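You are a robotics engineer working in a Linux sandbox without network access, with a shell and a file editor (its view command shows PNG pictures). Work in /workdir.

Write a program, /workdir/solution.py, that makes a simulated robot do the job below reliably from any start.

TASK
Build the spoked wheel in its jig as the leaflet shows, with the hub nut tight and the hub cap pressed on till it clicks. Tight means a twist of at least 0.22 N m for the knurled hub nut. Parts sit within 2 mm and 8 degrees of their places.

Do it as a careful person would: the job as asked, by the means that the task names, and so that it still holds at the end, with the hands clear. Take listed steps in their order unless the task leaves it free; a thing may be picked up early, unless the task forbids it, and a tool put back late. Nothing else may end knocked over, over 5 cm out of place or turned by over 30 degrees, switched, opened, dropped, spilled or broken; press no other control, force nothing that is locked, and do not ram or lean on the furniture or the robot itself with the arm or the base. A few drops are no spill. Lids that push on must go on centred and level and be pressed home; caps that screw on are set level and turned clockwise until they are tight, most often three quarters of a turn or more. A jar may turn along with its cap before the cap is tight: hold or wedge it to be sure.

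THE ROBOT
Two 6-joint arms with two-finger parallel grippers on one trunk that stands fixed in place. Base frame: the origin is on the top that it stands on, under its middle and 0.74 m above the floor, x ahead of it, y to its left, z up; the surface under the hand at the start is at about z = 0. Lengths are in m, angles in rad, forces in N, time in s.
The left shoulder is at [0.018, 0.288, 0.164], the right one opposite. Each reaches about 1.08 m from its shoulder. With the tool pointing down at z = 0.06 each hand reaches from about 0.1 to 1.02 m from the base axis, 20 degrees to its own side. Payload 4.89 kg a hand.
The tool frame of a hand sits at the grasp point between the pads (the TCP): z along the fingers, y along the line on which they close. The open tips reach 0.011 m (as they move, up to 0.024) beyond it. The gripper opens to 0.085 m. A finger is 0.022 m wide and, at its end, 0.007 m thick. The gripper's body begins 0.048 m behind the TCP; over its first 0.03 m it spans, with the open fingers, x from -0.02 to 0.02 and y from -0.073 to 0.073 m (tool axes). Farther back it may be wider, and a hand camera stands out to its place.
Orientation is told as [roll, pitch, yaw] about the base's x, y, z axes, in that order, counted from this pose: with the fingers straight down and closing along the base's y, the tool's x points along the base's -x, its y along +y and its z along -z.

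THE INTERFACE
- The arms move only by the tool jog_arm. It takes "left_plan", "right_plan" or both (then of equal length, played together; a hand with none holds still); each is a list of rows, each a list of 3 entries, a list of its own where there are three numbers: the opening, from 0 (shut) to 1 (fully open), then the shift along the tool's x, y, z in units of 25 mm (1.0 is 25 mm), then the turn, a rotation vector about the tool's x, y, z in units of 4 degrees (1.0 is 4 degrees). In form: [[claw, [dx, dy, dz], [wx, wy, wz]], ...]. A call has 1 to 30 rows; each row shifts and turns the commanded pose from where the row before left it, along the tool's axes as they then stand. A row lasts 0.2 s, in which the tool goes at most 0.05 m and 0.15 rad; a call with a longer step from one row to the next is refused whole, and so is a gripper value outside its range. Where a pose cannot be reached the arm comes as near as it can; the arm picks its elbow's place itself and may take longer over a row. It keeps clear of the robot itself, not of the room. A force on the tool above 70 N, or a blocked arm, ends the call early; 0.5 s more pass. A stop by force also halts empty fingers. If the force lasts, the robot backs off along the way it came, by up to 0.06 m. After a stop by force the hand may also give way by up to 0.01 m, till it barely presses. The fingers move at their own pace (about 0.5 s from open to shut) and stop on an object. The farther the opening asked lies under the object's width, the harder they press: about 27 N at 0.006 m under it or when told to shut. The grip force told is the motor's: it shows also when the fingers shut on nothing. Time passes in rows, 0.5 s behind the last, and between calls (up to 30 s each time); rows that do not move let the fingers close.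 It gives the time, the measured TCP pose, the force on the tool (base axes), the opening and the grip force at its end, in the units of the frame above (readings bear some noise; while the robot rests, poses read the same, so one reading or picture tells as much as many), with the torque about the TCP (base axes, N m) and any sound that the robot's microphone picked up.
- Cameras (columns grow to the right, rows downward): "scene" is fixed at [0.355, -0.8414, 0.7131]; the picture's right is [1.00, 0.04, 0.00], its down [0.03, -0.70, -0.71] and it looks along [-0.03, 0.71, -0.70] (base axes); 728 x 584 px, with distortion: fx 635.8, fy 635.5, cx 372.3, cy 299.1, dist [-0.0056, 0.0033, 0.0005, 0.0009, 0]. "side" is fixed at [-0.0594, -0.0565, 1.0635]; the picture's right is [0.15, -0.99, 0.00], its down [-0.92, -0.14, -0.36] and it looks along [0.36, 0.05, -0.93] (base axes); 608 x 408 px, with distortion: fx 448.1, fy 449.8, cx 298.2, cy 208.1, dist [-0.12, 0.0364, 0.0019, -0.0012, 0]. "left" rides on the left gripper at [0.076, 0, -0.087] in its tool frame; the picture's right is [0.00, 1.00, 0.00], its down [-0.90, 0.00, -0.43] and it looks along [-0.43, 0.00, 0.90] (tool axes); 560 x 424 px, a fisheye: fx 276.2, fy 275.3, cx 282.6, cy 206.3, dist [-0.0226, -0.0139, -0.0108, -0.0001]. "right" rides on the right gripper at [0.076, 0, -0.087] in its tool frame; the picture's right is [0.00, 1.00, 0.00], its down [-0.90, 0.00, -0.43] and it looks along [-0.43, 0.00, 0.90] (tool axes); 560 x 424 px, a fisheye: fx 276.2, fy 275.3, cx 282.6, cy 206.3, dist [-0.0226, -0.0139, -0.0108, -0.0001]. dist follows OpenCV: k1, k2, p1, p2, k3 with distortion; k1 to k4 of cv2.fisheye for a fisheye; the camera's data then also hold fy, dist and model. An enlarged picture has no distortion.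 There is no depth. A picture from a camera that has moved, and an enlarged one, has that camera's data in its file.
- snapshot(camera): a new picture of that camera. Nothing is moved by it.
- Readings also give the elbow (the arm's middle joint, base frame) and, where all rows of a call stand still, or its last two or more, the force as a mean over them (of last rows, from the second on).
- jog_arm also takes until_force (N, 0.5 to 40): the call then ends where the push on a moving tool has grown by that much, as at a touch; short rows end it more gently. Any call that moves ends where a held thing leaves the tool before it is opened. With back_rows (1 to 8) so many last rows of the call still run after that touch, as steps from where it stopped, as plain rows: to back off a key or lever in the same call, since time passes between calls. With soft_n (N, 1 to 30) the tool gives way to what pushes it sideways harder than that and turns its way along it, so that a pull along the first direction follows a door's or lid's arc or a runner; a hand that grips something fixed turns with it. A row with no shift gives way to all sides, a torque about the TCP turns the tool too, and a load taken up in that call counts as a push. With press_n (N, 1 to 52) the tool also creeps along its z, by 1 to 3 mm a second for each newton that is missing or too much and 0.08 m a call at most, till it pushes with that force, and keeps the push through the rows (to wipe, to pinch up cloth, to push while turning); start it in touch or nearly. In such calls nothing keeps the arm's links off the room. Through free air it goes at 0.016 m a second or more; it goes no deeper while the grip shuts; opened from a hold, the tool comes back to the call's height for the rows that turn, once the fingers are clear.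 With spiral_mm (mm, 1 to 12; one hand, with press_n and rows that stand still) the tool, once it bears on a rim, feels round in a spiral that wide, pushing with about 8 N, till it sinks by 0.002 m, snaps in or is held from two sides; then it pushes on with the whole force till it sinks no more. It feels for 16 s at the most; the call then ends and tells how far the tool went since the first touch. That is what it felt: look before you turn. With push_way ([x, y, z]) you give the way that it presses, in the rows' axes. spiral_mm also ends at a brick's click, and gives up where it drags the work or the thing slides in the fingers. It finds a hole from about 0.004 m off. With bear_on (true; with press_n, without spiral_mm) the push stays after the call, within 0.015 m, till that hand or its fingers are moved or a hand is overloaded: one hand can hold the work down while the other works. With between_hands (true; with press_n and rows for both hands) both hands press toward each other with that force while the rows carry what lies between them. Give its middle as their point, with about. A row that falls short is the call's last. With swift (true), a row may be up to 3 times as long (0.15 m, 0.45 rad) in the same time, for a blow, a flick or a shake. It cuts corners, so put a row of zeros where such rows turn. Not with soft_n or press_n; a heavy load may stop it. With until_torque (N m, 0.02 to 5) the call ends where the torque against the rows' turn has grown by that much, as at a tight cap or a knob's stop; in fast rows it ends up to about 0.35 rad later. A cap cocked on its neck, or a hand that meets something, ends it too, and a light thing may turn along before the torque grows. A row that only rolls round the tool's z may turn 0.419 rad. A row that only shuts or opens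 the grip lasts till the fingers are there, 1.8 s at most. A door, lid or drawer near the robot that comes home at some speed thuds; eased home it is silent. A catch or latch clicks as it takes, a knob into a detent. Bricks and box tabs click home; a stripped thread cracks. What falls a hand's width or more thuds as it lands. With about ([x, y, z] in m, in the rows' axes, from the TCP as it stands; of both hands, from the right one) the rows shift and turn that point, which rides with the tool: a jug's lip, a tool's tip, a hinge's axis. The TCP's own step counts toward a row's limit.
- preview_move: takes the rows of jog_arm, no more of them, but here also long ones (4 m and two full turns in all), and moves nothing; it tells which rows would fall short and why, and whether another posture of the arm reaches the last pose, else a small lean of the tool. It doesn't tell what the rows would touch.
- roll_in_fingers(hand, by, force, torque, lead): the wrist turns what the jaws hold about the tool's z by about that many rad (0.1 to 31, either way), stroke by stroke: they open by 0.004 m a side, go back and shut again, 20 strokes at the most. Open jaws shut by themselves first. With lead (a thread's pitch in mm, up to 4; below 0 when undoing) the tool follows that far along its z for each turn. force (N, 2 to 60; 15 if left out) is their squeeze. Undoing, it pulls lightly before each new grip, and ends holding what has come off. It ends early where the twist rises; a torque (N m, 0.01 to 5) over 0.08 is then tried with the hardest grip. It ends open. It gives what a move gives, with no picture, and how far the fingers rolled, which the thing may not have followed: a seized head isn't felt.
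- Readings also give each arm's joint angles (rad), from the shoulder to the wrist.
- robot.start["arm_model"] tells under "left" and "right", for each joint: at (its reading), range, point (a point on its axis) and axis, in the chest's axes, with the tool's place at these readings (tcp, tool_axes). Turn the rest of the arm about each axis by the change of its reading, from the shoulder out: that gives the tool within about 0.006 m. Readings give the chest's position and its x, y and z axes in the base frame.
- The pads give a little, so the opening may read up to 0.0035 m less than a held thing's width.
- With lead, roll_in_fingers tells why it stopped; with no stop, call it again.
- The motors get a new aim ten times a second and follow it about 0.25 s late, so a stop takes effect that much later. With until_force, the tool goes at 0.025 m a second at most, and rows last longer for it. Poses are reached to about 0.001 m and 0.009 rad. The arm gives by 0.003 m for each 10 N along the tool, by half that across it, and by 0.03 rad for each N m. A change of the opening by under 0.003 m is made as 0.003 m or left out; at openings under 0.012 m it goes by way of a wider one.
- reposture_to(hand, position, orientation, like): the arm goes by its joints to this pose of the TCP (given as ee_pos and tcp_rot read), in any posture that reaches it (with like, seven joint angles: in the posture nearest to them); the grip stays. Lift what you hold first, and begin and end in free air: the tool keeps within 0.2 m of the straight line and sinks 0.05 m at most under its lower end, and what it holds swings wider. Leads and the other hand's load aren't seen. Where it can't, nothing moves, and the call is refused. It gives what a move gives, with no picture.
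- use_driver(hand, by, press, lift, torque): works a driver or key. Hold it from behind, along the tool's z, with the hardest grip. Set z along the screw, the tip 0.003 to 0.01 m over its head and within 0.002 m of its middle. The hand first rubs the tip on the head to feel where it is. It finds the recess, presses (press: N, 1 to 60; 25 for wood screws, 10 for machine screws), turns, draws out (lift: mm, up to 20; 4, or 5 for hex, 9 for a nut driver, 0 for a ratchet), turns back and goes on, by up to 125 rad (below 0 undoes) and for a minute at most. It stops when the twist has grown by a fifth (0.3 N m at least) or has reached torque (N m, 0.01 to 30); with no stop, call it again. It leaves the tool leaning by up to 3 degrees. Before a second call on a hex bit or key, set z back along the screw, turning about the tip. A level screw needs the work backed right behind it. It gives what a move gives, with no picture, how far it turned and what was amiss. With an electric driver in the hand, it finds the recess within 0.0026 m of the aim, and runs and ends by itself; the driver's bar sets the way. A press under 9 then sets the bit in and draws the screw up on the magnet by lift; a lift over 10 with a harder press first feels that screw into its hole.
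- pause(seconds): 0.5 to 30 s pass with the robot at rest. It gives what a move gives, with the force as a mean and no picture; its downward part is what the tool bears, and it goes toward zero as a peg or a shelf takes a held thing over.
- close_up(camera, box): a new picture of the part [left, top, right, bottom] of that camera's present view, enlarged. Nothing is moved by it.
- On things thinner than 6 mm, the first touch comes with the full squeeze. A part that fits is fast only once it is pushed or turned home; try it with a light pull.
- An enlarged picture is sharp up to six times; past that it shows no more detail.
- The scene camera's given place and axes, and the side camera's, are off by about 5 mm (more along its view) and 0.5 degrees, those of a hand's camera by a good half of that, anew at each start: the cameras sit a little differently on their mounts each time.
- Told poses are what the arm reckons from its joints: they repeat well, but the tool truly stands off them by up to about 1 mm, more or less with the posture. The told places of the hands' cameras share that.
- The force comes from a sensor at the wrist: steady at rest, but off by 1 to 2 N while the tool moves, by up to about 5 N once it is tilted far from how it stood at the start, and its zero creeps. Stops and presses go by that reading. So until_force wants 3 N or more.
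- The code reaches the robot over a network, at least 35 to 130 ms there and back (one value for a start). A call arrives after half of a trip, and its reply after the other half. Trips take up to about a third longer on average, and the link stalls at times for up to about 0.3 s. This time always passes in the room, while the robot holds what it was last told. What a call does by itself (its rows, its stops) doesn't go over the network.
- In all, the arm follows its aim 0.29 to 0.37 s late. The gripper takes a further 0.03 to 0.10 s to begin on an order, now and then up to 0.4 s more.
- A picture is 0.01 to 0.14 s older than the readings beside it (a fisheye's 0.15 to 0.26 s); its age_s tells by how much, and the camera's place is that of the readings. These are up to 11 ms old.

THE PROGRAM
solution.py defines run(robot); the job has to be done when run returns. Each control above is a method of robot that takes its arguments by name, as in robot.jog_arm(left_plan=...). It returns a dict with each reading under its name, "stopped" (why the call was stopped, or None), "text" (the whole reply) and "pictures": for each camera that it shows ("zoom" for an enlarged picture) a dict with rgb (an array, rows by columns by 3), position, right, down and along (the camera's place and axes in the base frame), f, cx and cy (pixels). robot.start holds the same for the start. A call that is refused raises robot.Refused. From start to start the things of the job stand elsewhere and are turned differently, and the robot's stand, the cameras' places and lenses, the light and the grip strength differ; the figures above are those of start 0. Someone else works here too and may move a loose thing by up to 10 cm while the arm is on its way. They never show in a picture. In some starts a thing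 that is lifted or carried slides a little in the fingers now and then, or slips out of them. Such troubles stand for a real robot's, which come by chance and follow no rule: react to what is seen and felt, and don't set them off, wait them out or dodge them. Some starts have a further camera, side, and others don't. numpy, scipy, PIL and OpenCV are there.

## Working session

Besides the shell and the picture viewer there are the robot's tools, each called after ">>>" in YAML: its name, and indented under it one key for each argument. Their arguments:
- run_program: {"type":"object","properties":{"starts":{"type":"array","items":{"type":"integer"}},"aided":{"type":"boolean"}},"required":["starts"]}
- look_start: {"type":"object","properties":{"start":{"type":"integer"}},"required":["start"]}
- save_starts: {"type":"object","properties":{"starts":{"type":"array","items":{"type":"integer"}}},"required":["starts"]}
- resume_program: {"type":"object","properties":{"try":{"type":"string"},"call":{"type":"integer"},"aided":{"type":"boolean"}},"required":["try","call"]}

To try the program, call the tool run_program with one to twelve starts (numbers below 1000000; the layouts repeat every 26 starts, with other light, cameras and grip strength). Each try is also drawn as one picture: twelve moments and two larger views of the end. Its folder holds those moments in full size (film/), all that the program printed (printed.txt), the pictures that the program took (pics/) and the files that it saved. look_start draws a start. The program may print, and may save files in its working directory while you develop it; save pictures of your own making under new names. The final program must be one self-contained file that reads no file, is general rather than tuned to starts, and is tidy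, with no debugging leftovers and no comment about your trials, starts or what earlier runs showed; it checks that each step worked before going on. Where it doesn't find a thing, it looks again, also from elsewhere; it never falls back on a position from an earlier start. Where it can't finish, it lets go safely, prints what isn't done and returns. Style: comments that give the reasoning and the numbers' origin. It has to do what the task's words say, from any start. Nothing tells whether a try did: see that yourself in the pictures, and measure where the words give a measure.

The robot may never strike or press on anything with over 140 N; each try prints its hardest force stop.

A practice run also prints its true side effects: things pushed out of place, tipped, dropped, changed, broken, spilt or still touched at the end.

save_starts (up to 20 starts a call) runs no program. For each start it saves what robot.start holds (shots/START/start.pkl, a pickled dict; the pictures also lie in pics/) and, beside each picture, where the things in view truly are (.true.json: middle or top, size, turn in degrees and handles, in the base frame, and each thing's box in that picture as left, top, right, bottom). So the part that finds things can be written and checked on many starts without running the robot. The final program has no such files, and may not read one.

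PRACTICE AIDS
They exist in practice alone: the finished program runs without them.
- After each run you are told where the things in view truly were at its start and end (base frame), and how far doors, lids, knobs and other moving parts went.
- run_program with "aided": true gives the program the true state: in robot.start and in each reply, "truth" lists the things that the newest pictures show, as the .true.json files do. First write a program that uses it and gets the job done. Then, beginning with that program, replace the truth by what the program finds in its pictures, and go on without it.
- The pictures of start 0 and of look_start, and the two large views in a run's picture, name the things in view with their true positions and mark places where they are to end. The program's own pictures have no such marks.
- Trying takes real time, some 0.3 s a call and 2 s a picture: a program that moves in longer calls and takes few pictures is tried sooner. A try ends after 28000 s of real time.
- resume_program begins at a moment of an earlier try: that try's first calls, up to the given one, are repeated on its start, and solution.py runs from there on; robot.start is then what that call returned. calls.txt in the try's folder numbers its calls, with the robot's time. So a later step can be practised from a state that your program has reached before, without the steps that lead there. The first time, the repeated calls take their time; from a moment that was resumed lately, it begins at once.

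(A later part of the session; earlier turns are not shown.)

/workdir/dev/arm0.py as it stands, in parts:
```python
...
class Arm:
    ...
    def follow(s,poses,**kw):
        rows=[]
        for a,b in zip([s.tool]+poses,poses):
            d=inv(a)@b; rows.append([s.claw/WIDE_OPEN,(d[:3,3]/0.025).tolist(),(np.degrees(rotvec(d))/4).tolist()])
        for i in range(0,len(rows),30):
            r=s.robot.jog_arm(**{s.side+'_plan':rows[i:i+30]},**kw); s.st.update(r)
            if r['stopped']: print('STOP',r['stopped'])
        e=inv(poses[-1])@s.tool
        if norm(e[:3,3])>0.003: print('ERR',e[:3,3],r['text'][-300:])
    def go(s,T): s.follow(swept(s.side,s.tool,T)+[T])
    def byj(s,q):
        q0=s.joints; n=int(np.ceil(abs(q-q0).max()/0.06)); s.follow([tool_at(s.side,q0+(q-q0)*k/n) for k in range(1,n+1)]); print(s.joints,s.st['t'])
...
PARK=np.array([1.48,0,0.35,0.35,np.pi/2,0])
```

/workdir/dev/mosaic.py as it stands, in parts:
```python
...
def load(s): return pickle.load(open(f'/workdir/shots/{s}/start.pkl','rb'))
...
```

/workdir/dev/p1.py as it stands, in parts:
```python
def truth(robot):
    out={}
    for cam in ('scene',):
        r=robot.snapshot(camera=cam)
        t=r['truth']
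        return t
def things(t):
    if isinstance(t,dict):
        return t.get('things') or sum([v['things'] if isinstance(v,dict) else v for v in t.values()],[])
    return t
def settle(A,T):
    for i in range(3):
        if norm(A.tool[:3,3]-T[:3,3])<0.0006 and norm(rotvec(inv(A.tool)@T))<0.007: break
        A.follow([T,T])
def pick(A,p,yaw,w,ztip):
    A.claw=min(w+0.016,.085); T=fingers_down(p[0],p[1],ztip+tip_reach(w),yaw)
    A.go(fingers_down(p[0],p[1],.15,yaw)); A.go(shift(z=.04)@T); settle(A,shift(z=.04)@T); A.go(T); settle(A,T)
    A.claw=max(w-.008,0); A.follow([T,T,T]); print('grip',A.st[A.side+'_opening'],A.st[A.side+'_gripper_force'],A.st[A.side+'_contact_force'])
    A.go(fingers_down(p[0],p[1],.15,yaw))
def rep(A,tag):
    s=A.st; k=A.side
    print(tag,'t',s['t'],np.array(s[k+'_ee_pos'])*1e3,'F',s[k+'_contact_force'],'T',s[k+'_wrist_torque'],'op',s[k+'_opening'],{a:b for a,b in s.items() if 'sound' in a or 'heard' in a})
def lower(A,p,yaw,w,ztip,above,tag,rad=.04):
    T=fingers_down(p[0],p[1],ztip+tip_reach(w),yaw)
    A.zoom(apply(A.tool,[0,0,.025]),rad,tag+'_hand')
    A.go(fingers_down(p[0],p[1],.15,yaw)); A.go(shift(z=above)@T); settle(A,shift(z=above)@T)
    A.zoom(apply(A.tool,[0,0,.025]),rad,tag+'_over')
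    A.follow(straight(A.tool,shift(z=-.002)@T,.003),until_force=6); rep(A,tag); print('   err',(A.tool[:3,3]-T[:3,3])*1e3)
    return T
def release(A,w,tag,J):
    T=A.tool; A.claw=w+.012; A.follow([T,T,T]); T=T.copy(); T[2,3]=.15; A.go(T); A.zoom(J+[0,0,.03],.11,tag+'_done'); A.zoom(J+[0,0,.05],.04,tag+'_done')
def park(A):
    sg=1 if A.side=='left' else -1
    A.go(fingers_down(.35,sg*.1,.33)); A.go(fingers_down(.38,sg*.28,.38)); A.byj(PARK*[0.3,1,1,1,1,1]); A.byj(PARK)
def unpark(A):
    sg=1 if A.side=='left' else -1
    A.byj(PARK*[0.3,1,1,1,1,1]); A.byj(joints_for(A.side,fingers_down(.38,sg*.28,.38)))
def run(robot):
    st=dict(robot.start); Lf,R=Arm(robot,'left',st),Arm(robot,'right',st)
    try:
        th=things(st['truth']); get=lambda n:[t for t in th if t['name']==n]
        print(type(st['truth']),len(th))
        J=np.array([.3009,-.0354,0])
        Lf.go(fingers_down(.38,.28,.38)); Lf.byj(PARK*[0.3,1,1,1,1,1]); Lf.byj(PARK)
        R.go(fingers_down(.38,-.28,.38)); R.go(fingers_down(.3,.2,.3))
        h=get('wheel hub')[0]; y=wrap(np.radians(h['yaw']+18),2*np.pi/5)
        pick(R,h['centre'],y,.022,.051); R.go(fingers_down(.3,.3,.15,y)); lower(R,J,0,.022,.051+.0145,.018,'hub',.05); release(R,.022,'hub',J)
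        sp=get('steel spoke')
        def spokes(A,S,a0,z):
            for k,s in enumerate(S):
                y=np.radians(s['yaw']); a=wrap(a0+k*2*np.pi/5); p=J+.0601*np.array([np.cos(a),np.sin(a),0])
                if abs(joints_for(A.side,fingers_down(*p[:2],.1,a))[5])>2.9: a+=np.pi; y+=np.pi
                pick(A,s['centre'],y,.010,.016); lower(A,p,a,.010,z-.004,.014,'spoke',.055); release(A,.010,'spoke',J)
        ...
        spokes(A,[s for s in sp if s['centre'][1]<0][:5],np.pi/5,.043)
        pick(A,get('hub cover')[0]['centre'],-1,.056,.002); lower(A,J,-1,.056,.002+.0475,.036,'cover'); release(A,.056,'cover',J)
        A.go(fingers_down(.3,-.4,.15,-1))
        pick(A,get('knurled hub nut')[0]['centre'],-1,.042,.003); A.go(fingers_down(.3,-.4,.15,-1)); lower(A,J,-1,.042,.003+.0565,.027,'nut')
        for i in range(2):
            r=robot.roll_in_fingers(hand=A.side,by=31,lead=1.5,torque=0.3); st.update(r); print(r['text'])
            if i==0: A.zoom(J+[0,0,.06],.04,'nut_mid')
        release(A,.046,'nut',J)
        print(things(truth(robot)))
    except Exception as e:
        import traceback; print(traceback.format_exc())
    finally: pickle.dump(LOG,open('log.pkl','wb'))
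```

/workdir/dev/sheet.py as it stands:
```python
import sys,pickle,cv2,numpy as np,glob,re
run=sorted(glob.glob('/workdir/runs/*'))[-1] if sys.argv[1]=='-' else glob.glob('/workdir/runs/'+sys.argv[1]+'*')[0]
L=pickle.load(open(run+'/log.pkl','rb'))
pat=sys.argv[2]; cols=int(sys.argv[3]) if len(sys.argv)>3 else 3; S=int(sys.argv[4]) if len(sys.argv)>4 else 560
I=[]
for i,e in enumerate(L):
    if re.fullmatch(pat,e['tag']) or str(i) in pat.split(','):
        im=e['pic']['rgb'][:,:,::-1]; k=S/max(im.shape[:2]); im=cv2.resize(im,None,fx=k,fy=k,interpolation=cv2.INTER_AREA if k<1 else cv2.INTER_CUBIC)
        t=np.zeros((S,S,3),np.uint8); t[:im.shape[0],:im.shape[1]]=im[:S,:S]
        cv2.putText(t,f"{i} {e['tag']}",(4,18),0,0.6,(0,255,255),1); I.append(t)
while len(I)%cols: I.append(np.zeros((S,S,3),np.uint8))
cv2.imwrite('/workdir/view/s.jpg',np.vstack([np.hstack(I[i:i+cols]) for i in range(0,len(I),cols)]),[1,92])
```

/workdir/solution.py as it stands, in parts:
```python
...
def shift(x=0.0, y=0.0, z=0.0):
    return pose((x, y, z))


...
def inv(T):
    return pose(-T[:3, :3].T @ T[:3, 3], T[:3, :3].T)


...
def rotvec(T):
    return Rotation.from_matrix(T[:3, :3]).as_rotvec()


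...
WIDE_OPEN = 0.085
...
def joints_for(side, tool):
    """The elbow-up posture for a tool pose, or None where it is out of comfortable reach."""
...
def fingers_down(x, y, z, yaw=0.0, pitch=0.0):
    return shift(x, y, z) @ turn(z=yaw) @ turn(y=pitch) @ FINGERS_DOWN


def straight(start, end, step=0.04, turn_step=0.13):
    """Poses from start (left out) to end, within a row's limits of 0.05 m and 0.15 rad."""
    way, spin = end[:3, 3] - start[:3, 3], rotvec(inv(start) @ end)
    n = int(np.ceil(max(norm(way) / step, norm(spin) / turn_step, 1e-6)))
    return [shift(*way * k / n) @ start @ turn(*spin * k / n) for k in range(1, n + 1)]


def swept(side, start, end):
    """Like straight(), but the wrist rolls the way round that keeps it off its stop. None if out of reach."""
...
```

View /workdir/view/s.jpg

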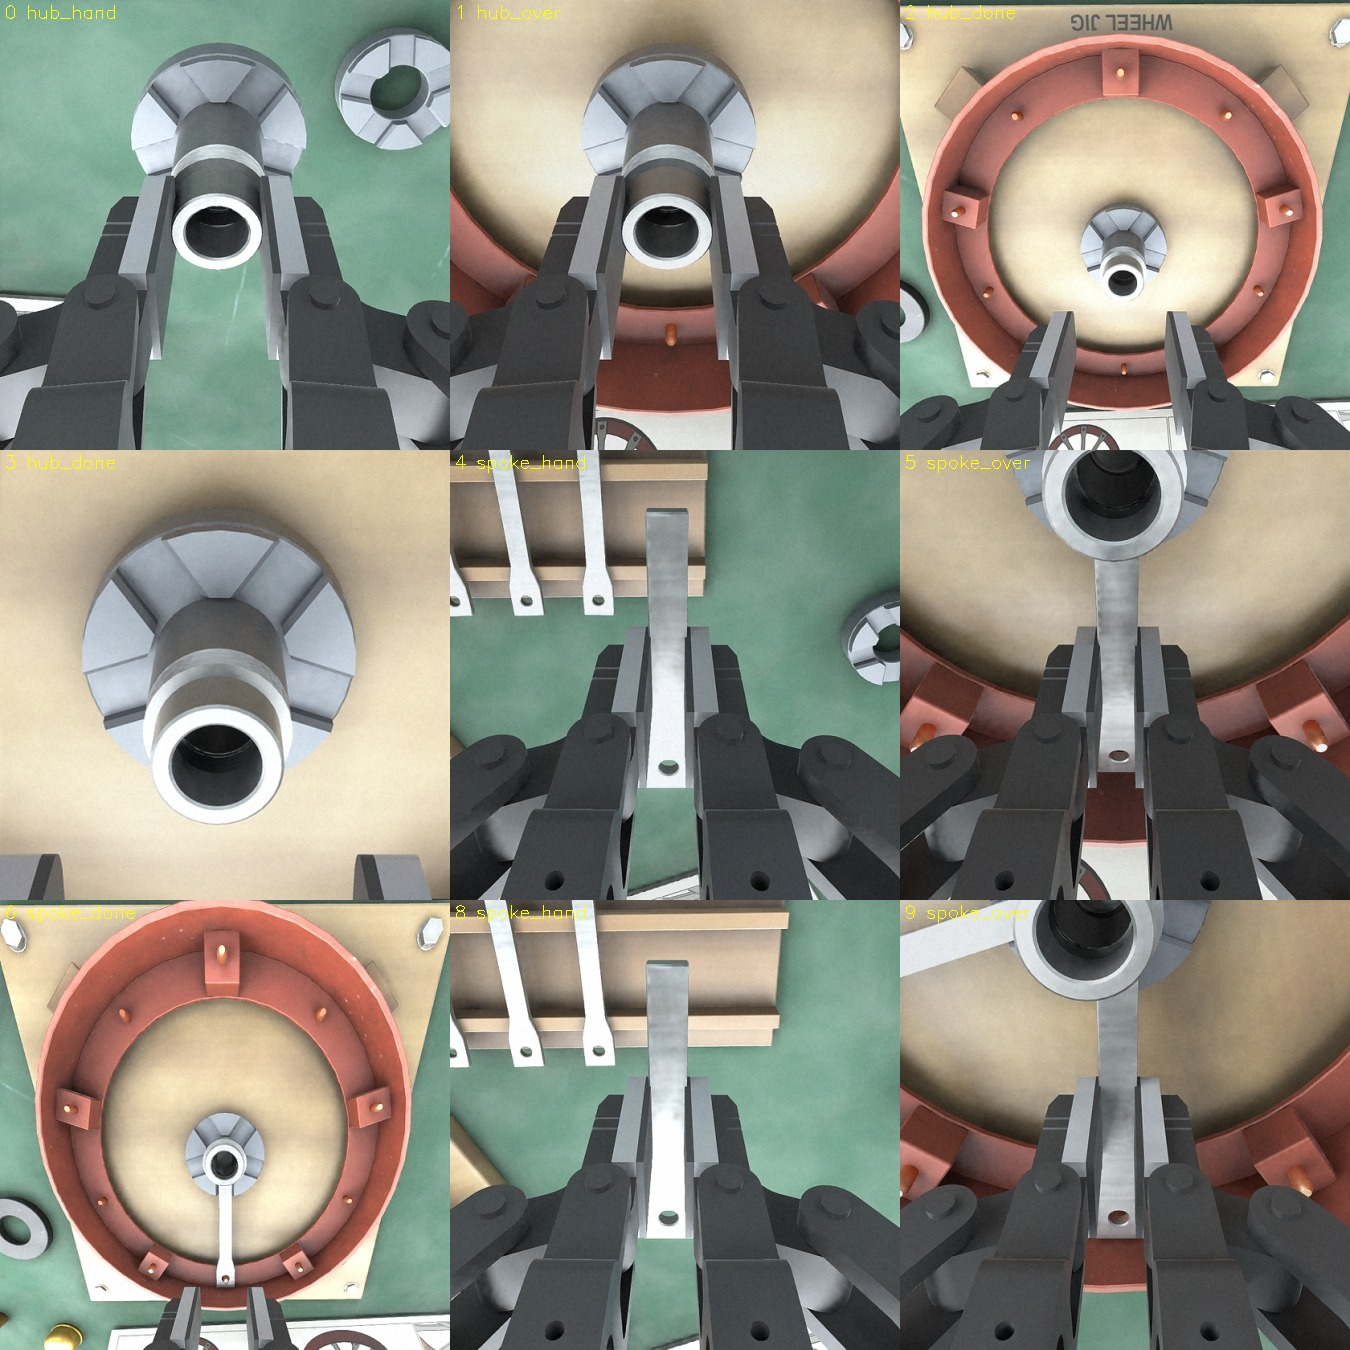

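View /workdir/runs/011_start6/film.png

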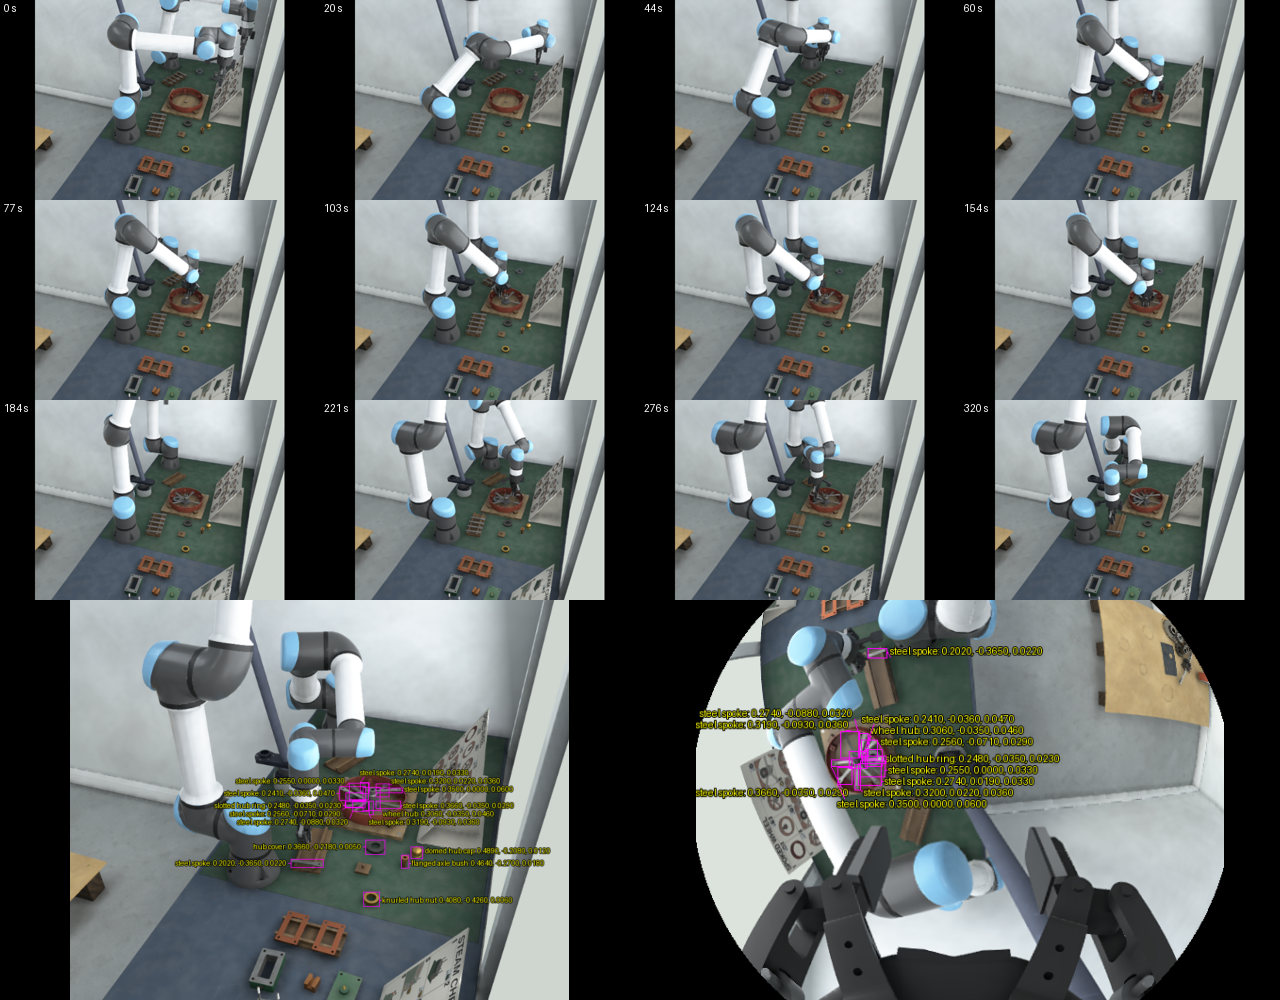

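```bash
cd /workdir && cat > dev/p2.py <<'EOF'
import time
def prev(A,poses):
    rows=[]
    for a,b in zip([A.tool]+poses,poses):
        d=inv(a)@b; rows.append([A.claw/WIDE_OPEN,(d[:3,3]/0.025).tolist(),(np.degrees(rotvec(d))/4).tolist()])
    return A.robot.preview_move(**{A.side+'_plan':rows})['text']
def run(robot):
    st=dict(robot.start); Lf,R=Arm(robot,'left',st),Arm(robot,'right',st); out=[]
    def sweep(A,pts,yaws,pitches):
        for p in pts:
            for pitch in pitches:
                line=''
                for yaw in yaws:
                    a=np.arctan2(p[1]+.42,p[0]-.06)
                    T=fingers_down(*p,0.004,a+yaw,pitch)@shift(z=-.022); H=shift(z=.08)@T; H2=shift(.1*np.cos(a),.1*np.sin(a),.05)@H
                    if any(joints_for(A.side,X) is None for X in(T,H)): line+='k'; continue
                    if joints_for(A.side,H2) is None: H2=H
                    if abs(joints_for(A.side,T)[5])>2.9: line+='r'; continue
                    w=swept(A.side,A.tool,H2); w=w[::-1][::3][::-1]+[H,shift(z=.04)@T,T]
                    try: t=prev(A,w)
                    except robot.Refused as e: t='refused '+str(e)
                    out.append((A.side,p,yaw,pitch,T,len(w),t)); line+='.' if 'every row is in reach' in t else 'X'
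                print(A.side,p,pitch,line)
    try:
        R.go(fingers_down(.38,-.28,.38)); R.byj(PARK*[0.3,1,1,1,1,1]); R.byj(PARK)
        Lf.go(fingers_down(.38,.28,.38)); Lf.go(fingers_down(.3,-.2,.25))
        Y=np.arange(8)*np.pi/4
        sweep(Lf,[(0.052,-0.295),(0.202,-0.365),(0.184,-0.427),(0.2,-0.502),(-0.01,-0.202),(0.141,-0.245)],Y,(0,0.25,0.5,-.25,-.5))
        Lf.go(fingers_down(.3,.1,.3));Lf.go(fingers_down(.38,.28,.38));Lf.byj(PARK*[0.3,1,1,1,1,1]); Lf.byj(PARK)
        R.byj(PARK*[0.3,1,1,1,1,1]); R.byj(joints_for('right',fingers_down(.38,-.28,.38))); R.go(fingers_down(.4,-.35,.2))
        sweep(R,[(0.052,-0.295),(0.202,-0.365),(0.184,-0.427),(0.2,-0.502),(-0.01,-0.202),(0.141,-0.245)],Y,(0.3,0.6,.8,-.3,-.6,-.8))
    except Exception as e:
        import traceback; print(traceback.format_exc())
    finally: pickle.dump(out,open('out.pkl','wb'))
EOF
cat src/[1-4]0*.py dev/arm0.py dev/p2.py > solution.py; python3 -c "import solution"
```

```text
(no output)
```

>>> run_program:
  starts: [6]
  aided: true

```text
start 6: the program ran to its end; ended at 66 s after 260 calls; force stops 0; side effects: none; picture: runs/012_start6/film.png
truly, at the start (base frame, m): wheel hub middle [0.437, 0.33, 0.031], turned -10.0 degrees; slotted hub ring middle [0.303, 0.384, 0.008], turned -40.0 degrees; hub cover middle [0.366, -0.218, 0.005], turned -155.0 degrees; steel spoke middle [0.185, 0.295, 0.022], turned -25.0 degrees; steel spoke middle [0.169, 0.26, 0.022], turned -25.0 degrees; steel spoke middle [0.153, 0.224, 0.022], turned -24.0 degrees; steel spoke middle [0.137, 0.189, 0.022], turned -23.0 degrees; steel spoke middle [0.121, 0.153, 0.022], turned -24.0 degrees; steel spoke middle [0.184, -0.21, 0.022], turned 8.0 degrees; steel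 spoke middle [0.188, -0.249, 0.022], turned 6.0 degrees; steel spoke middle [0.193, -0.288, 0.022], turned 5.0 degrees; steel spoke middle [0.197, -0.326, 0.022], turned 6.0 degrees; steel spoke middle [0.202, -0.365, 0.022], turned 8.0 degrees; flanged axle bush middle [0.464, -0.27, 0.018], turned 20.0 degrees; knurled hub nut middle [0.408, -0.426, 0.006], turned 128.0 degrees; domed hub cap middle [0.489, -0.208, 0.012], turned -111.0 degrees
truly, at the end (base frame, m): wheel hub middle [0.437, 0.33, 0.031], turned -10.0 degrees; slotted hub ring middle [0.303, 0.384, 0.008], turned -40.0 degrees; hub cover middle [0.366, -0.218, 0.005], turned -155.0 degrees; steel spoke middle [0.185, 0.295, 0.022], turned -25.0 degrees; steel spoke middle [0.169, 0.26, 0.022], turned -25.0 degrees; steel spoke middle [0.153, 0.224, 0.022], turned -24.0 degrees; steel spoke middle [0.137, 0.189, 0.022], turned -23.0 degrees; steel spoke middle [0.121, 0.153, 0.022], turned -24.0 degrees; steel spoke middle [0.184, -0.21, 0.022], turned 8.0 degrees; steel spoke middle [0.188, -0.249, 0.022], turned 6.0 degrees; steel spoke middle [0.193, -0.288, 0.022], turned 5.0 degrees; steel spoke middle [0.197, -0.326, 0.022], turned 6.0 degrees; steel spoke middle [0.202, -0.365, 0.022], turned 8.0 degrees; flanged axle bush middle [0.464, -0.27, 0.018], turned 20.0 degrees; knurled hub nut middle [0.408, -0.426, 0.006], turned 128.0 degrees; domed hub cap middle [0.489, -0.208, 0.012], turned -111.0 degrees
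33  0.335 1.573 0.003] 11.9
left (0.052, -0.295) 0 rXXXXXXX
left (0.052, -0.295) 0.25 rXXXXXXX
left (0.052, -0.295) 0.5 rXXXXXXX
left (0.052, -0.295) -0.25 rXXX.XXX
left (0.052, -0.295) -0.5 rXXX.XXX
left (0.202, -0.365) 0 XXrX.XXX
left (0.202, -0.365) 0.25 ..rXXXX.
left (0.202, -0.365) 0.5 ..rXXkk.
left (0.202, -0.365) -0.25 XXr...XX
left (0.202, -0.365) -0.5 Xkk...XX
left (0.184, -0.427) 0 XXXXXXXX
left (0.184, -0.427) 0.25 XXXXXXkk
left (0.184, -0.427) 0.5 .XXXXkkk
left (0.184, -0.427) -0.25 XXkk.XXX
left (0.184, -0.427) -0.5 Xkkk.XXX
left (0.2, -0.502) 0 kkkkkkkk
left (0.2, -0.502) 0.25 kkXrXkkk
left (0.2, -0.502) 0.5 kkXrXkkk
left (0.2, -0.502) -0.25 XkkkkkXX
left (0.2, -0.502) -0.5 XkkkkkXX
left (-0.01, -0.202) 0 rXXXXXXX
left (-0.01, -0.202) 0.25 rXXX...X
left (-0.01, -0.202) 0.5 rXXXX..X
left (-0.01, -0.202) -0.25 r..XXXXX
left (-0.01, -0.202) -0.5 r..XXXXX
left (0.141, -0.245) 0 .r......
left (0.141, -0.245) 0.25 .r......
left (0.141, -0.245) 0.5 .r..X...
left (0.141, -0.245) -0.25 Xr......
left (0.141, -0.245) -0.5 Xr......
[0.445 0.005 0.344 0.346 1.571 0.007] 43.2
[1.485 0.003 0.342 0.346 1.574 0.   ] 47.5
[ 0.445  0.009  0.335  0.34   1.569 -0.002] 51.8
[ 0.017 -0.393  1.798  1.403  1.564  0.014] 57.5
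right (0.052, -0.295) 0.3 kkkkkkkk
right (0.052, -0.295) 0.6 .kkkkkkk
right (0.052, -0.295) 0.8 .Xkkkkk.
right (0.052, -0.295) -0.3 kkkkkkkk
right (0.052, -0.295) -0.6 kkkk.kkk
right (0.052, -0.295) -0.8 kkkr.Xkk
right (0.202, -0.365) 0.3 kkkkkkkk
right (0.202, -0.365) 0.6 ..kkkkkX
right (0.202, -0.365) 0.8 ..kkkkk.
right (0.202, -0.365) -0.3 kkkkkkkk
right (0.202, -0.365) -0.6 kkkr..kk
right (0.202, -0.365) -0.8 kkkr..kk
right (0.184, -0.427) 0.3 kkkkkkkk
right (0.184, -0.427) 0.6 .kkkkkkk
right (0.184, -0.427) 0.8 ..kkkkkX
right (0.184, -0.427) -0.3 kkkkkkkk
right (0.184, -0.427) -0.6 kkkk.kkk
right (0.184, -0.427) -0.8 kkkr..kk
right (0.2, -0.502) 0.3 kkkkkkkk
right (0.2, -0.502) 0.6 ..kkkkk.
right (0.2, -0.502) 0.8 ..kkkkk.
right (0.2, -0.502) -0.3 kkkkkkkk
right (0.2, -0.502) -0.6 kkkr..kk
right (0.2, -0.502) -0.8 kkkr..kk
right (-0.01, -0.202) 0.3 X.kkkkk.
right (-0.01, -0.202) 0.6 X..kkk.X
right (-0.01, -0.202) 0.8 XX.kkk.X
right (-0.01, -0.202) -0.3 kkkrX.kk
right (-0.01, -0.202) -0.6 kk.rX..k
right (-0.01, -0.202) -0.8 kk.rrX.k
right (0.141, -0.245) 0.3 .kkkkkkk
right (0.141, -0.245) 0.6 ..kkkkk.
right (0.141, -0.245) 0.8 ..XkkkX.
right (0.141, -0.245) -0.3 kkkk.kkk
right (0.141, -0.245) -0.6 kkkr..kk
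right (0.141, -0.245) -0.8 kkrr..Xk
```

```bash
cd /workdir; python3 - <<'EOF'
import pickle,re,collections
o=pickle.load(open('runs/012_start6/out.pkl','rb'))
c=collections.Counter(re.sub(r'[-\d.]+','#',e[-1])[:400] for e in o)
for k,v in c.most_common(8): print(v,k)
print([e[-1] for e in o if 'every row' not in e[-1]][0])
EOF
```

```text
114 every row is in reach
40 left hand would fall short: row #, #, # (row #: the arm would meet the other arm; short by # m and # rad; no clear posture reaches the last pose from here)
12 left hand would fall short: row #, #, # (row #: the arm would meet the other arm; short by # m and # rad; no clear posture reaches the last pose from here; it does with the tool turned by [#, #, #] rad about the base axes)
11 left hand would fall short: row # (row #: the arm would meet the robot's body; short by # m and # rad; no clear posture reaches the last pose from here; it does with the tool turned by [#, #, #] rad about the base axes)
9 left hand would fall short: row #, #, #, # (row #: the arm would meet the robot's body; short by # m and # rad; another posture of the arm reaches the last pose)
6 left hand would fall short: row #, #, #, # (row #: the arm would meet the robot's body; short by # m and # rad; no clear posture reaches the last pose from here)
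5 left hand would fall short: row #, # (row #: the arm would meet the robot's body; short by # m and # rad; another posture of the arm reaches the last pose)
5 left hand would fall short: row #, #, # (row #: the arm would meet the robot's body; short by # m and # rad; no clear posture reaches the last pose from here; it does with the tool turned by [#, #, #] rad about the base axes)
left hand would fall short: row 11, 12, 13 (row 11: the arm would meet the other arm; short by 0.019 m and 0.0 rad; no clear posture reaches the last pose from here)
```

```bash
cd /workdir && python3 - <<'EOF'
s=open('dev/p1.py').read()
s=s.replace('.3009,-.0354','.3059,-.0354').replace("[5])>2.9: a+=np.pi","[5])>2.9 or s['centre'][1]<-.36: a+=np.pi")
s=s.replace("        print(things(truth(robot)))\n    except","""        A.go(fingers_down(.3,-.3,.15,-1.57))
        pick(A,get('flanged axle bush')[0]['centre'],-1.57,.021,.027); A.go(fingers_down(.3,-.3,.15,-1.57)); lower(A,J,-1.57,.021,.027+.0485,.034,'bush'); release(A,.021,'bush',J)
        A.go(fingers_down(.3,-.3,.15,3))
        pick(A,get('domed hub cap')[0]['centre'],3,.031,.005); lower(A,J,3,.031,.005+.066,.026,'cap'); release(A,.031,'cap',J)
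        A.claw=0; A.go(fingers_down(*J[:2],.13,3)); settle(A,fingers_down(*J[:2],.13,3)); A.follow(straight(A.tool,shift(z=-.03)@A.tool,.003),until_force=4); rep(A,'touch')
        for f in (10,20,30,40,50):
            A.follow([A.tool]*8,press_n=f); rep(A,f); print([l for l in st['text'].split('\\n') if not l.startswith(('left','right','chest','t:'))],[k for k in st if not k.startswith(('left','right','chest'))])
        release(A,.031,'cap',J)
    except""")
open('dev/p1.py','w').write(s)
s=open('dev/arm0.py').read()
s=s.replace("if r['stopped']: print('STOP',r['stopped'])","if r['stopped']: print('STOP',r['stopped'][:70]); return").replace(",r['text'][-300:]","")
open('dev/arm0.py','w').write(s)
EOF
cat src/[1-4]0*.py dev/arm0.py dev/p1.py > solution.py; python3 -c "import solution"
```

```text
(no output)
```

>>> run_program:
  starts: [6]
  aided: true

```text
start 6: the program ran to its end; ended at 369 s after 257 calls; force stops 0; side effects: none; picture: runs/013_start6/film.png
truly, at the start (base frame, m): wheel hub middle [0.437, 0.33, 0.031], turned -10.0 degrees; slotted hub ring middle [0.303, 0.384, 0.008], turned -40.0 degrees; hub cover middle [0.366, -0.218, 0.005], turned -155.0 degrees; steel spoke middle [0.185, 0.295, 0.022], turned -25.0 degrees; steel spoke middle [0.169, 0.26, 0.022], turned -25.0 degrees; steel spoke middle [0.153, 0.224, 0.022], turned -24.0 degrees; steel spoke middle [0.137, 0.189, 0.022], turned -23.0 degrees; steel spoke middle [0.121, 0.153, 0.022], turned -24.0 degrees; steel spoke middle [0.184, -0.21, 0.022], turned 8.0 degrees; steel spoke middle [0.188, -0.249, 0.022], turned 6.0 degrees; steel spoke middle [0.193, -0.288, 0.022], turned 5.0 degrees; steel spoke middle [0.197, -0.326, 0.022],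 turned 6.0 degrees; steel spoke middle [0.202, -0.365, 0.022], turned 8.0 degrees; flanged axle bush middle [0.464, -0.27, 0.018], turned 20.0 degrees; knurled hub nut middle [0.408, -0.426, 0.006], turned 128.0 degrees; domed hub cap middle [0.489, -0.208, 0.012], turned -111.0 degrees
truly, at the end (base frame, m): wheel hub middle [0.306, -0.035, 0.046], turned -18.0 degrees; slotted hub ring middle [0.306, -0.035, 0.04], turned 18.0 degrees; hub cover middle [0.307, -0.035, 0.053], turned -156.0 degrees; steel spoke middle [0.366, -0.035, 0.029], turned 0.0 degrees; steel spoke middle [0.324, 0.023, 0.029], turned 72.0 degrees; steel spoke middle [0.257, 0.001, 0.029], turned 144.0 degrees; steel spoke middle [0.257, -0.071, 0.029], turned -144.0 degrees; steel spoke middle [0.325, -0.093, 0.029], turned -72.0 degrees; steel spoke middle [0.354, 0.0, 0.046], turned 36.0 degrees; steel spoke middle [0.288, 0.022, 0.046], turned 108.0 degrees; steel spoke middle [0.246, -0.036, 0.046], turned 180.0 degrees; steel spoke middle [0.287, -0.092, 0.046], turned -108.0 degrees; steel spoke middle [0.354, -0.071, 0.046], turned -36.0 degrees; flanged axle bush middle [0.464, -0.27, 0.018], turned 20.0 degrees; knurled hub nut middle [0.408, -0.426, 0.006], turned 128.0 degrees; domed hub cap middle [0.489, -0.208, 0.012], turned -111.0 degrees
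.5  47.1] F [0.8, -0.5, 5.0] T [0.15, 0.03, 0.0] op 0.0101 {}
   err [0.6281 0.0585 0.3   ]
grip 0.056 35.4 [-0.3, 0.8, 0.0]
STOP stopped in row 18 (right hand): the force on the tool changed by as mu
ring t 185.7 [306.  -35.5  54.5] F [0.2, 0.1, -1.9] T [0.02, -0.03, 0.02] op 0.056 {}
   err [ 0.1  -0.1   0.82]
[ 0.443 -0.002  0.353  0.354  1.573 -0.005] 198.6
[ 1.47   0.009  0.333  0.335  1.566 -0.007] 202.8
[ 0.442  0.002  0.346  0.346  1.569 -0.002] 207.2
[ 0.017 -0.394  1.794  1.403  1.569  0.017] 212.9
grip 0.0101 27.0 [-0.2, -0.7, -0.2]
STOP stopped in row 6 (left hand): the force on the tool changed by as much
spoke t 233.8 [354.2  -0.   63.8] F [-0.7, -0.3, -0.4] T [0.04, -0.06, 0.0] op 0.0101 {}
   err [-0.3219  0.0741  0.5   ]
grip 0.0101 26.5 [-0.3, -0.6, 0.0]
STOP stopped in row 6 (left hand): the force on the tool changed by as much
spoke t 256.8 [287.9  21.8  63.6] F [-0.3, 0.3, 0.4] T [-0.09, -0.08, 0.0] op 0.0101 {}
   err [0.5719 0.0415 0.3   ]
grip 0.0101 25.6 [-0.2, -0.5, -0.3]
STOP stopped in row 6 (left hand): the force on the tool changed by as much
spoke t 285.2 [245.6 -35.7  63.5] F [-0.7, -0.7, 0.6] T [0.11, -0.1, 0.01] op 0.0101 {}
   err [-0.2 -0.3  0.2]
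grip 0.0101 25.2 [-0.6, -0.3, -0.4]
spoke t 311.5 [287.6 -91.9  63. ] F [-2.2, 0.8, 4.1] T [0.08, -0.18, 0.02] op 0.0101 {}
   err [ 0.2719  0.6585 -0.3   ]
grip 0.0101 25.5 [-0.7, -0.3, 0.0]
STOP stopped in row 6 (left hand): the force on the tool changed by as much
spoke t 337.3 [354.9 -71.2  63.7] F [-0.7, 0.1, -0.5] T [-0.04, -0.13, 0.01] op 0.0101 {}
   err [ 0.3781 -0.4741  0.4   ]
grip 0.0553 34.6 [-0.9, 0.5, 0.8]
STOP stopped in row 13 (left hand): the force on the tool changed by as muc
cover t 363.2 [307.2 -35.8  70. ] F [-0.7, -0.2, -0.1] T [0.03, -0.12, 0.01] op 0.0553 {}
   err [ 1.3  -0.4   0.82]
Traceback (most recent call last):
  File "solution.py", line 408, in run
    pick(A,get('knurled hub nut')[0]['centre'],-1,.042,.003); A.go(fingers_down(.3,-.4,.15,-1)); lower(A,J,-1,.042,.003+.0565,.027,'nut')
    ~~~~^^^^^^^^^^^^^^^^^^^^^^^^^^^^^^^^^^^^^^^^^^^^^^^^^^^^
  File "solution.py", line 363, in pick
    A.go(fingers_down(p[0],p[1],.15,yaw)); A.go(shift(z=.04)@T); settle(A,shift(z=.04)@T); A.go(T); settle(A,T)
    ~~~~^^^^^^^^^^^^^^^^^^^^^^^^^^^^^^^^^
  File "solution.py", line 334, in go
    def go(s,T): s.follow(swept(s.side,s.tool,T)+[T])
                          ~~~~~~~~~~~~~~~~~~~~~~^~~~
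TypeError: unsupported operand type(s) for +: 'NoneType' and 'list'
```

```bash
cd /workdir && python3 - <<'EOF'
s=open('dev/p1.py').read()
i=s.index("        Lf.go(fingers_down(.38,.28,.38)); Lf.byj"); j=s.index("        A.go(fingers_down(.3,-.4,.15,-1))\n")
s=s[:i]+"        park(Lf); unpark(R); A=R\n"+s[j:]
s=s.replace("th=things(st['truth']);","th=[dict(name='knurled hub nut',centre=[.408,-.426]),dict(name='flanged axle bush',centre=[.464,-.27]),dict(name='domed hub cap',centre=[.489,-.208])];")
s=s.replace("fingers_down(.3,-.4,.15,-1)","fingers_down(.38,-.35,.15,-1)").replace("fingers_down(.3,-.3,.15,","fingers_down(.38,-.3,.15,")
open('dev/p3.py','w').write(s)
EOF
cat src/[1-4]0*.py dev/arm0.py dev/p3.py > solution.py; python3 -c "import solution"; tail -2 runs/013_start6/calls.txt
```

```text
256 366.4 s close_up
257 369.3 s jog_arm
```

>>> resume_program:
  try: "013_start6"
  call: 257
  aided: true

```text
start 6: the program crashed; ended at 369 s after 0 calls; force stops 0; side effects: none; picture: runs/014_start6/film.png
truly, at the start (base frame, m): wheel hub middle [0.437, 0.33, 0.031], turned -10.0 degrees; slotted hub ring middle [0.303, 0.384, 0.008], turned -40.0 degrees; hub cover middle [0.366, -0.218, 0.005], turned -155.0 degrees; steel spoke middle [0.185, 0.295, 0.022], turned -25.0 degrees; steel spoke middle [0.169, 0.26, 0.022], turned -25.0 degrees; steel spoke middle [0.153, 0.224, 0.022], turned -24.0 degrees; steel spoke middle [0.137, 0.189, 0.022], turned -23.0 degrees; steel spoke middle [0.121, 0.153, 0.022], turned -24.0 degrees; steel spoke middle [0.184, -0.21, 0.022], turned 8.0 degrees; steel spoke middle [0.188, -0.249, 0.022], turned 6.0 degrees; steel spoke middle [0.193, -0.288, 0.022], turned 5.0 degrees; steel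 spoke middle [0.197, -0.326, 0.022], turned 6.0 degrees; steel spoke middle [0.202, -0.365, 0.022], turned 8.0 degrees; flanged axle bush middle [0.464, -0.27, 0.018], turned 20.0 degrees; knurled hub nut middle [0.408, -0.426, 0.006], turned 128.0 degrees; domed hub cap middle [0.489, -0.208, 0.012], turned -111.0 degrees
truly, at the end (base frame, m): wheel hub middle [0.306, -0.035, 0.046], turned -18.0 degrees; slotted hub ring middle [0.306, -0.035, 0.04], turned 18.0 degrees; hub cover middle [0.307, -0.035, 0.053], turned -156.0 degrees; steel spoke middle [0.366, -0.035, 0.029], turned 0.0 degrees; steel spoke middle [0.324, 0.023, 0.029], turned 72.0 degrees; steel spoke middle [0.257, 0.001, 0.029], turned 144.0 degrees; steel spoke middle [0.257, -0.071, 0.029], turned -144.0 degrees; steel spoke middle [0.325, -0.093, 0.029], turned -72.0 degrees; steel spoke middle [0.354, 0.0, 0.046], turned 36.0 degrees; steel spoke middle [0.288, 0.022, 0.046], turned 108.0 degrees; steel spoke middle [0.246, -0.036, 0.046], turned 180.0 degrees; steel spoke middle [0.287, -0.092, 0.046], turned -108.0 degrees; steel spoke middle [0.354, -0.071, 0.046], turned -36.0 degrees; flanged axle bush middle [0.464, -0.27, 0.018], turned 20.0 degrees; knurled hub nut middle [0.408, -0.426, 0.006], turned 128.0 degrees; domed hub cap middle [0.489, -0.208, 0.012], turned -111.0 degrees
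Traceback (most recent call last):
  File "solution.py", line 385, in run
    st=dict(robot.start); Lf,R=Arm(robot,'left',st),Arm(robot,'right',st)
                               ~~~^^^^^^^^^^^^^^^^^
  File "solution.py", line 320, in __init__
    def __init__(s,robot,side,st): s.robot=robot; s.side=side; s.st=st; s.claw=WIDE_OPEN; s.lens=View(robot.start['pictures'][side])
                                                                                                      ~~~~~~~~~~~~~~~~~~~~~~~^^^^^^
KeyError: 'left'
```

```bash
cd /workdir && sed -i "s/View(robot.start\['pictures'\]\[side\])/View(robot.snapshot(camera=side)['pictures'][side])/" dev/arm0.py; cat src/[1-4]0*.py dev/arm0.py dev/p3.py > solution.py; python3 -c "import solution"
```

```text
(no output)
```

>>> resume_program:
  try: "013_start6"
  call: 257
  aided: true

```text
start 6: the program ran to its end; ended at 597 s after 95 calls; force stops 0; side effects: none; picture: runs/015_start6/film.png
truly, at the start (base frame, m): wheel hub middle [0.437, 0.33, 0.031], turned -10.0 degrees; slotted hub ring middle [0.303, 0.384, 0.008], turned -40.0 degrees; hub cover middle [0.366, -0.218, 0.005], turned -155.0 degrees; steel spoke middle [0.185, 0.295, 0.022], turned -25.0 degrees; steel spoke middle [0.169, 0.26, 0.022], turned -25.0 degrees; steel spoke middle [0.153, 0.224, 0.022], turned -24.0 degrees; steel spoke middle [0.137, 0.189, 0.022], turned -23.0 degrees; steel spoke middle [0.121, 0.153, 0.022], turned -24.0 degrees; steel spoke middle [0.184, -0.21, 0.022], turned 8.0 degrees; steel spoke middle [0.188, -0.249, 0.022], turned 6.0 degrees; steel spoke middle [0.193, -0.288, 0.022], turned 5.0 degrees; steel spoke middle [0.197, -0.326, 0.022], turned 6.0 degrees; steel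 spoke middle [0.202, -0.365, 0.022], turned 8.0 degrees; flanged axle bush middle [0.464, -0.27, 0.018], turned 20.0 degrees; knurled hub nut middle [0.408, -0.426, 0.006], turned 128.0 degrees; domed hub cap middle [0.489, -0.208, 0.012], turned -111.0 degrees
truly, at the end (base frame, m): wheel hub middle [0.306, -0.035, 0.046], turned -19.0 degrees; slotted hub ring middle [0.305, -0.035, 0.04], turned 17.0 degrees; hub cover middle [0.305, -0.035, 0.052], turned -157.0 degrees; steel spoke middle [0.366, -0.036, 0.029], turned -1.0 degrees; steel spoke middle [0.326, 0.022, 0.029], turned 70.0 degrees; steel spoke middle [0.257, 0.002, 0.029], turned 142.0 degrees; steel spoke middle [0.256, -0.069, 0.029], turned -146.0 degrees; steel spoke middle [0.323, -0.093, 0.029], turned -74.0 degrees; steel spoke middle [0.356, -0.001, 0.046], turned 34.0 degrees; steel spoke middle [0.289, 0.023, 0.046], turned 106.0 degrees; steel spoke middle [0.246, -0.033, 0.046], turned 178.0 degrees; steel spoke middle [0.285, -0.092, 0.046], turned -109.0 degrees; steel spoke middle [0.353, -0.073, 0.046], turned -37.0 degrees; flanged axle bush middle [0.305, -0.036, 0.067], turned 16.0 degrees; knurled hub nut middle [0.306, -0.035, 0.062], turned 113.0 degrees; domed hub cap middle [0.36, -0.059, 0.029], turned -88.0 degrees
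ist at the wrist rose to the torque asked for
grip 0.0209 35.8 [-0.2, 0.3, -0.3]
STOP stopped in row 4 (right hand): the force on the tool changed by as muc
bush t 540.3 [305.9 -35.7 127.9] F [0.2, 0.4, 0.2] T [-0.07, 0.0, 0.01] op 0.0209 {}
   err [ 0.   -0.3  28.27]
grip 0.0311 35.4 [-0.7, -0.6, 2.7]
ERR [ 0.002  -0.0026 -0.0083]
ERR [ 0.0014 -0.003  -0.0043]
ERR [ 0.0014 -0.0029 -0.0042]
ERR [ 0.0011 -0.003  -0.0044]
STOP stopped in row 3 (right hand): the force on the tool changed by as muc
cap t 571.1 [307.8 -32.1 125.6] F [0.5, 1.3, 3.9] T [0.12, -0.07, -0.02] op 0.0311 {}
   err [ 1.9     3.3    31.2083]
ERR [ 0.0004 -0.0012 -0.0041]
ERR [ 0.0002 -0.0007 -0.0039]
ERR [ 0.0004 -0.0006 -0.004 ]
ERR [ 0.0013  0.     -0.004 ]
STOP stopped in row 2 (right hand): the force on the tool changed by as muc
touch t 580.9 [307.5 -35.5 134.4] F [0.4, 0.7, 4.1] T [-0.1, 0.03, -0.01] op 0.0 {}
10 t 583.2 [308.2 -35.3 133.9] F [0.4, -0.5, 9.8] T [-0.12, -0.01, -0.02] op 0.0 {}
[] ['stopped', 'text', 't', 'truth', 'pictures', 'arm_model', 'stopped in row 10 (right hand)', 'fingers rolled', 'strokes', 'stopped in row 4 (right hand)', 'stopped in row 3 (right hand)', 'stopped in row 2 (right hand)']
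20 t 585.5 [308.7 -35.6 133.6] F [1.7, -2.6, 19.5] T [-0.14, -0.04, -0.02] op 0.0 {}
[] ['stopped', 'text', 't', 'truth', 'pictures', 'arm_model', 'stopped in row 10 (right hand)', 'fingers rolled', 'strokes', 'stopped in row 4 (right hand)', 'stopped in row 3 (right hand)', 'stopped in row 2 (right hand)']
30 t 587.8 [309.2 -35.2 133.2] F [1.0, -3.7, 29.3] T [-0.13, -0.02, 0.0] op 0.0 {}
[] ['stopped', 'text', 't', 'truth', 'pictures', 'arm_model', 'stopped in row 10 (right hand)', 'fingers rolled', 'strokes', 'stopped in row 4 (right hand)', 'stopped in row 3 (right hand)', 'stopped in row 2 (right hand)']
ERR [-0.0015  0.0008  0.0242]
40 t 590.1 [307.8 -35.6 109. ] F [-7.5, -7.6, 41.5] T [-0.23, 0.32, 0.01] op 0.0 {}
[] ['stopped', 'text', 't', 'truth', 'pictures', 'arm_model', 'stopped in row 10 (right hand)', 'fingers rolled', 'strokes', 'stopped in row 4 (right hand)', 'stopped in row 3 (right hand)', 'stopped in row 2 (right hand)']
50 t 592.4 [307.8 -35.6 109. ] F [-9.0, -9.0, 49.0] T [-0.25, 0.36, -0.01] op 0.0 {}
[] ['stopped', 'text', 't', 'truth', 'pictures', 'arm_model', 'stopped in row 10 (right hand)', 'fingers rolled', 'strokes', 'stopped in row 4 (right hand)', 'stopped in row 3 (right hand)', 'stopped in row 2 (right hand)']
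ERR [-0.0005 -0.0002  0.0181]
```

```bash
cd /workdir; grep -v "^chest\|^left_\|joints allow" runs/015_start6/printed.txt | head -50 | cut -c1-250; python3 dev/sheet.py 015 '.*' 5 320
```

```text
<class 'list'> 3
[0.456 0.003 0.351 0.353 1.573 0.012] 380.8
[ 1.485 -0.003  0.36   0.356  1.576  0.003] 385.1
[ 0.445  0.003  0.344  0.346  1.573 -0.002] 389.4
[ 0.014 -0.398  1.798  1.4    1.564  0.016] 395.1
grip 0.0416 35.2 [-0.4, 0.2, 0.1]
STOP stopped in row 10 (right hand): the force on the tool changed by as mu
nut t 422.3 [305.2 -35.   86.5] F [0.3, 0.3, 0.8] T [-0.09, 0.03, 0.01] op 0.0412 {}
   err [-0.7  0.4  4.8]
t: 486.2
right_ee_pos: [0.3053, -0.0359, 0.0818]
right_tcp_rot: [0.004, 0.0, -1.868]
right_contact_force: [-0.3, 0.1, -0.2]
right_mean force: [-0.3, 0.06, -0.16]
right_wrist_torque: [-0.01, -0.07, 0.0]
right_opening: 0.0616
right_gripper_force: 0.0
right_joint angles: [0.705, 0.106, 0.0, 2.199, 2.307, 1.574, 2.574]
right_elbow: [0.0899, -0.3849, 0.587]
fingers rolled: 16.581
strokes: 6
t: 511.8
right_ee_pos: [0.3052, -0.0357, 0.0814]
right_tcp_rot: [0.003, 0.004, -0.527]
right_contact_force: [0.0, 0.3, -0.5]
right_mean force: [0.08, -0.07, -0.38]
right_wrist_torque: [-0.04, -0.03, 0.0]
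right_opening: 0.0616
right_gripper_force: 0.1
right_joint angles: [0.703, 0.106, 0.0, 2.203, 2.309, 1.567, 1.229]
right_elbow: [0.0898, -0.386, 0.587]
fingers rolled: 2.339
strokes: 3
stopped: the twist at the wrist rose to the torque asked for
grip 0.0209 35.8 [-0.2, 0.3, -0.3]
STOP stopped in row 4 (right hand): the force on the tool changed by as muc
bush t 540.3 [305.9 -35.7 127.9] F [0.2, 0.4, 0.2] T [-0.07, 0.0, 0.01] op 0.0209 {}
   err [ 0.   -0.3  28.27]
grip 0.0311 35.4 [-0.7, -0.6, 2.7]
ERR [ 0.002  -0.0026 -0.0083]
ERR [ 0.0014 -0.003  -0.0043]
ERR [ 0.0014 -0.0029 -0.0042]
ERR [ 0.0011 -0.003  -0.0044]
STOP stopped in row 3 (right hand): the force on the tool changed by as muc
cap t 571.1 [307.8 -32.1 125.6] F [0.5, 1.3, 3.9] T [0.12, -0.07, -0.02] op 0.0311 {}
   err [ 1.9     3.3    31.2083]
ERR [ 0.0004 -0.0012 -0.0041]
ERR [ 0.0002 -0.0007 -0.0039]
ERR [ 0.0004 -0.0006 -0.004 ]
ERR [ 0.0013  0.     -0.004 ]
```

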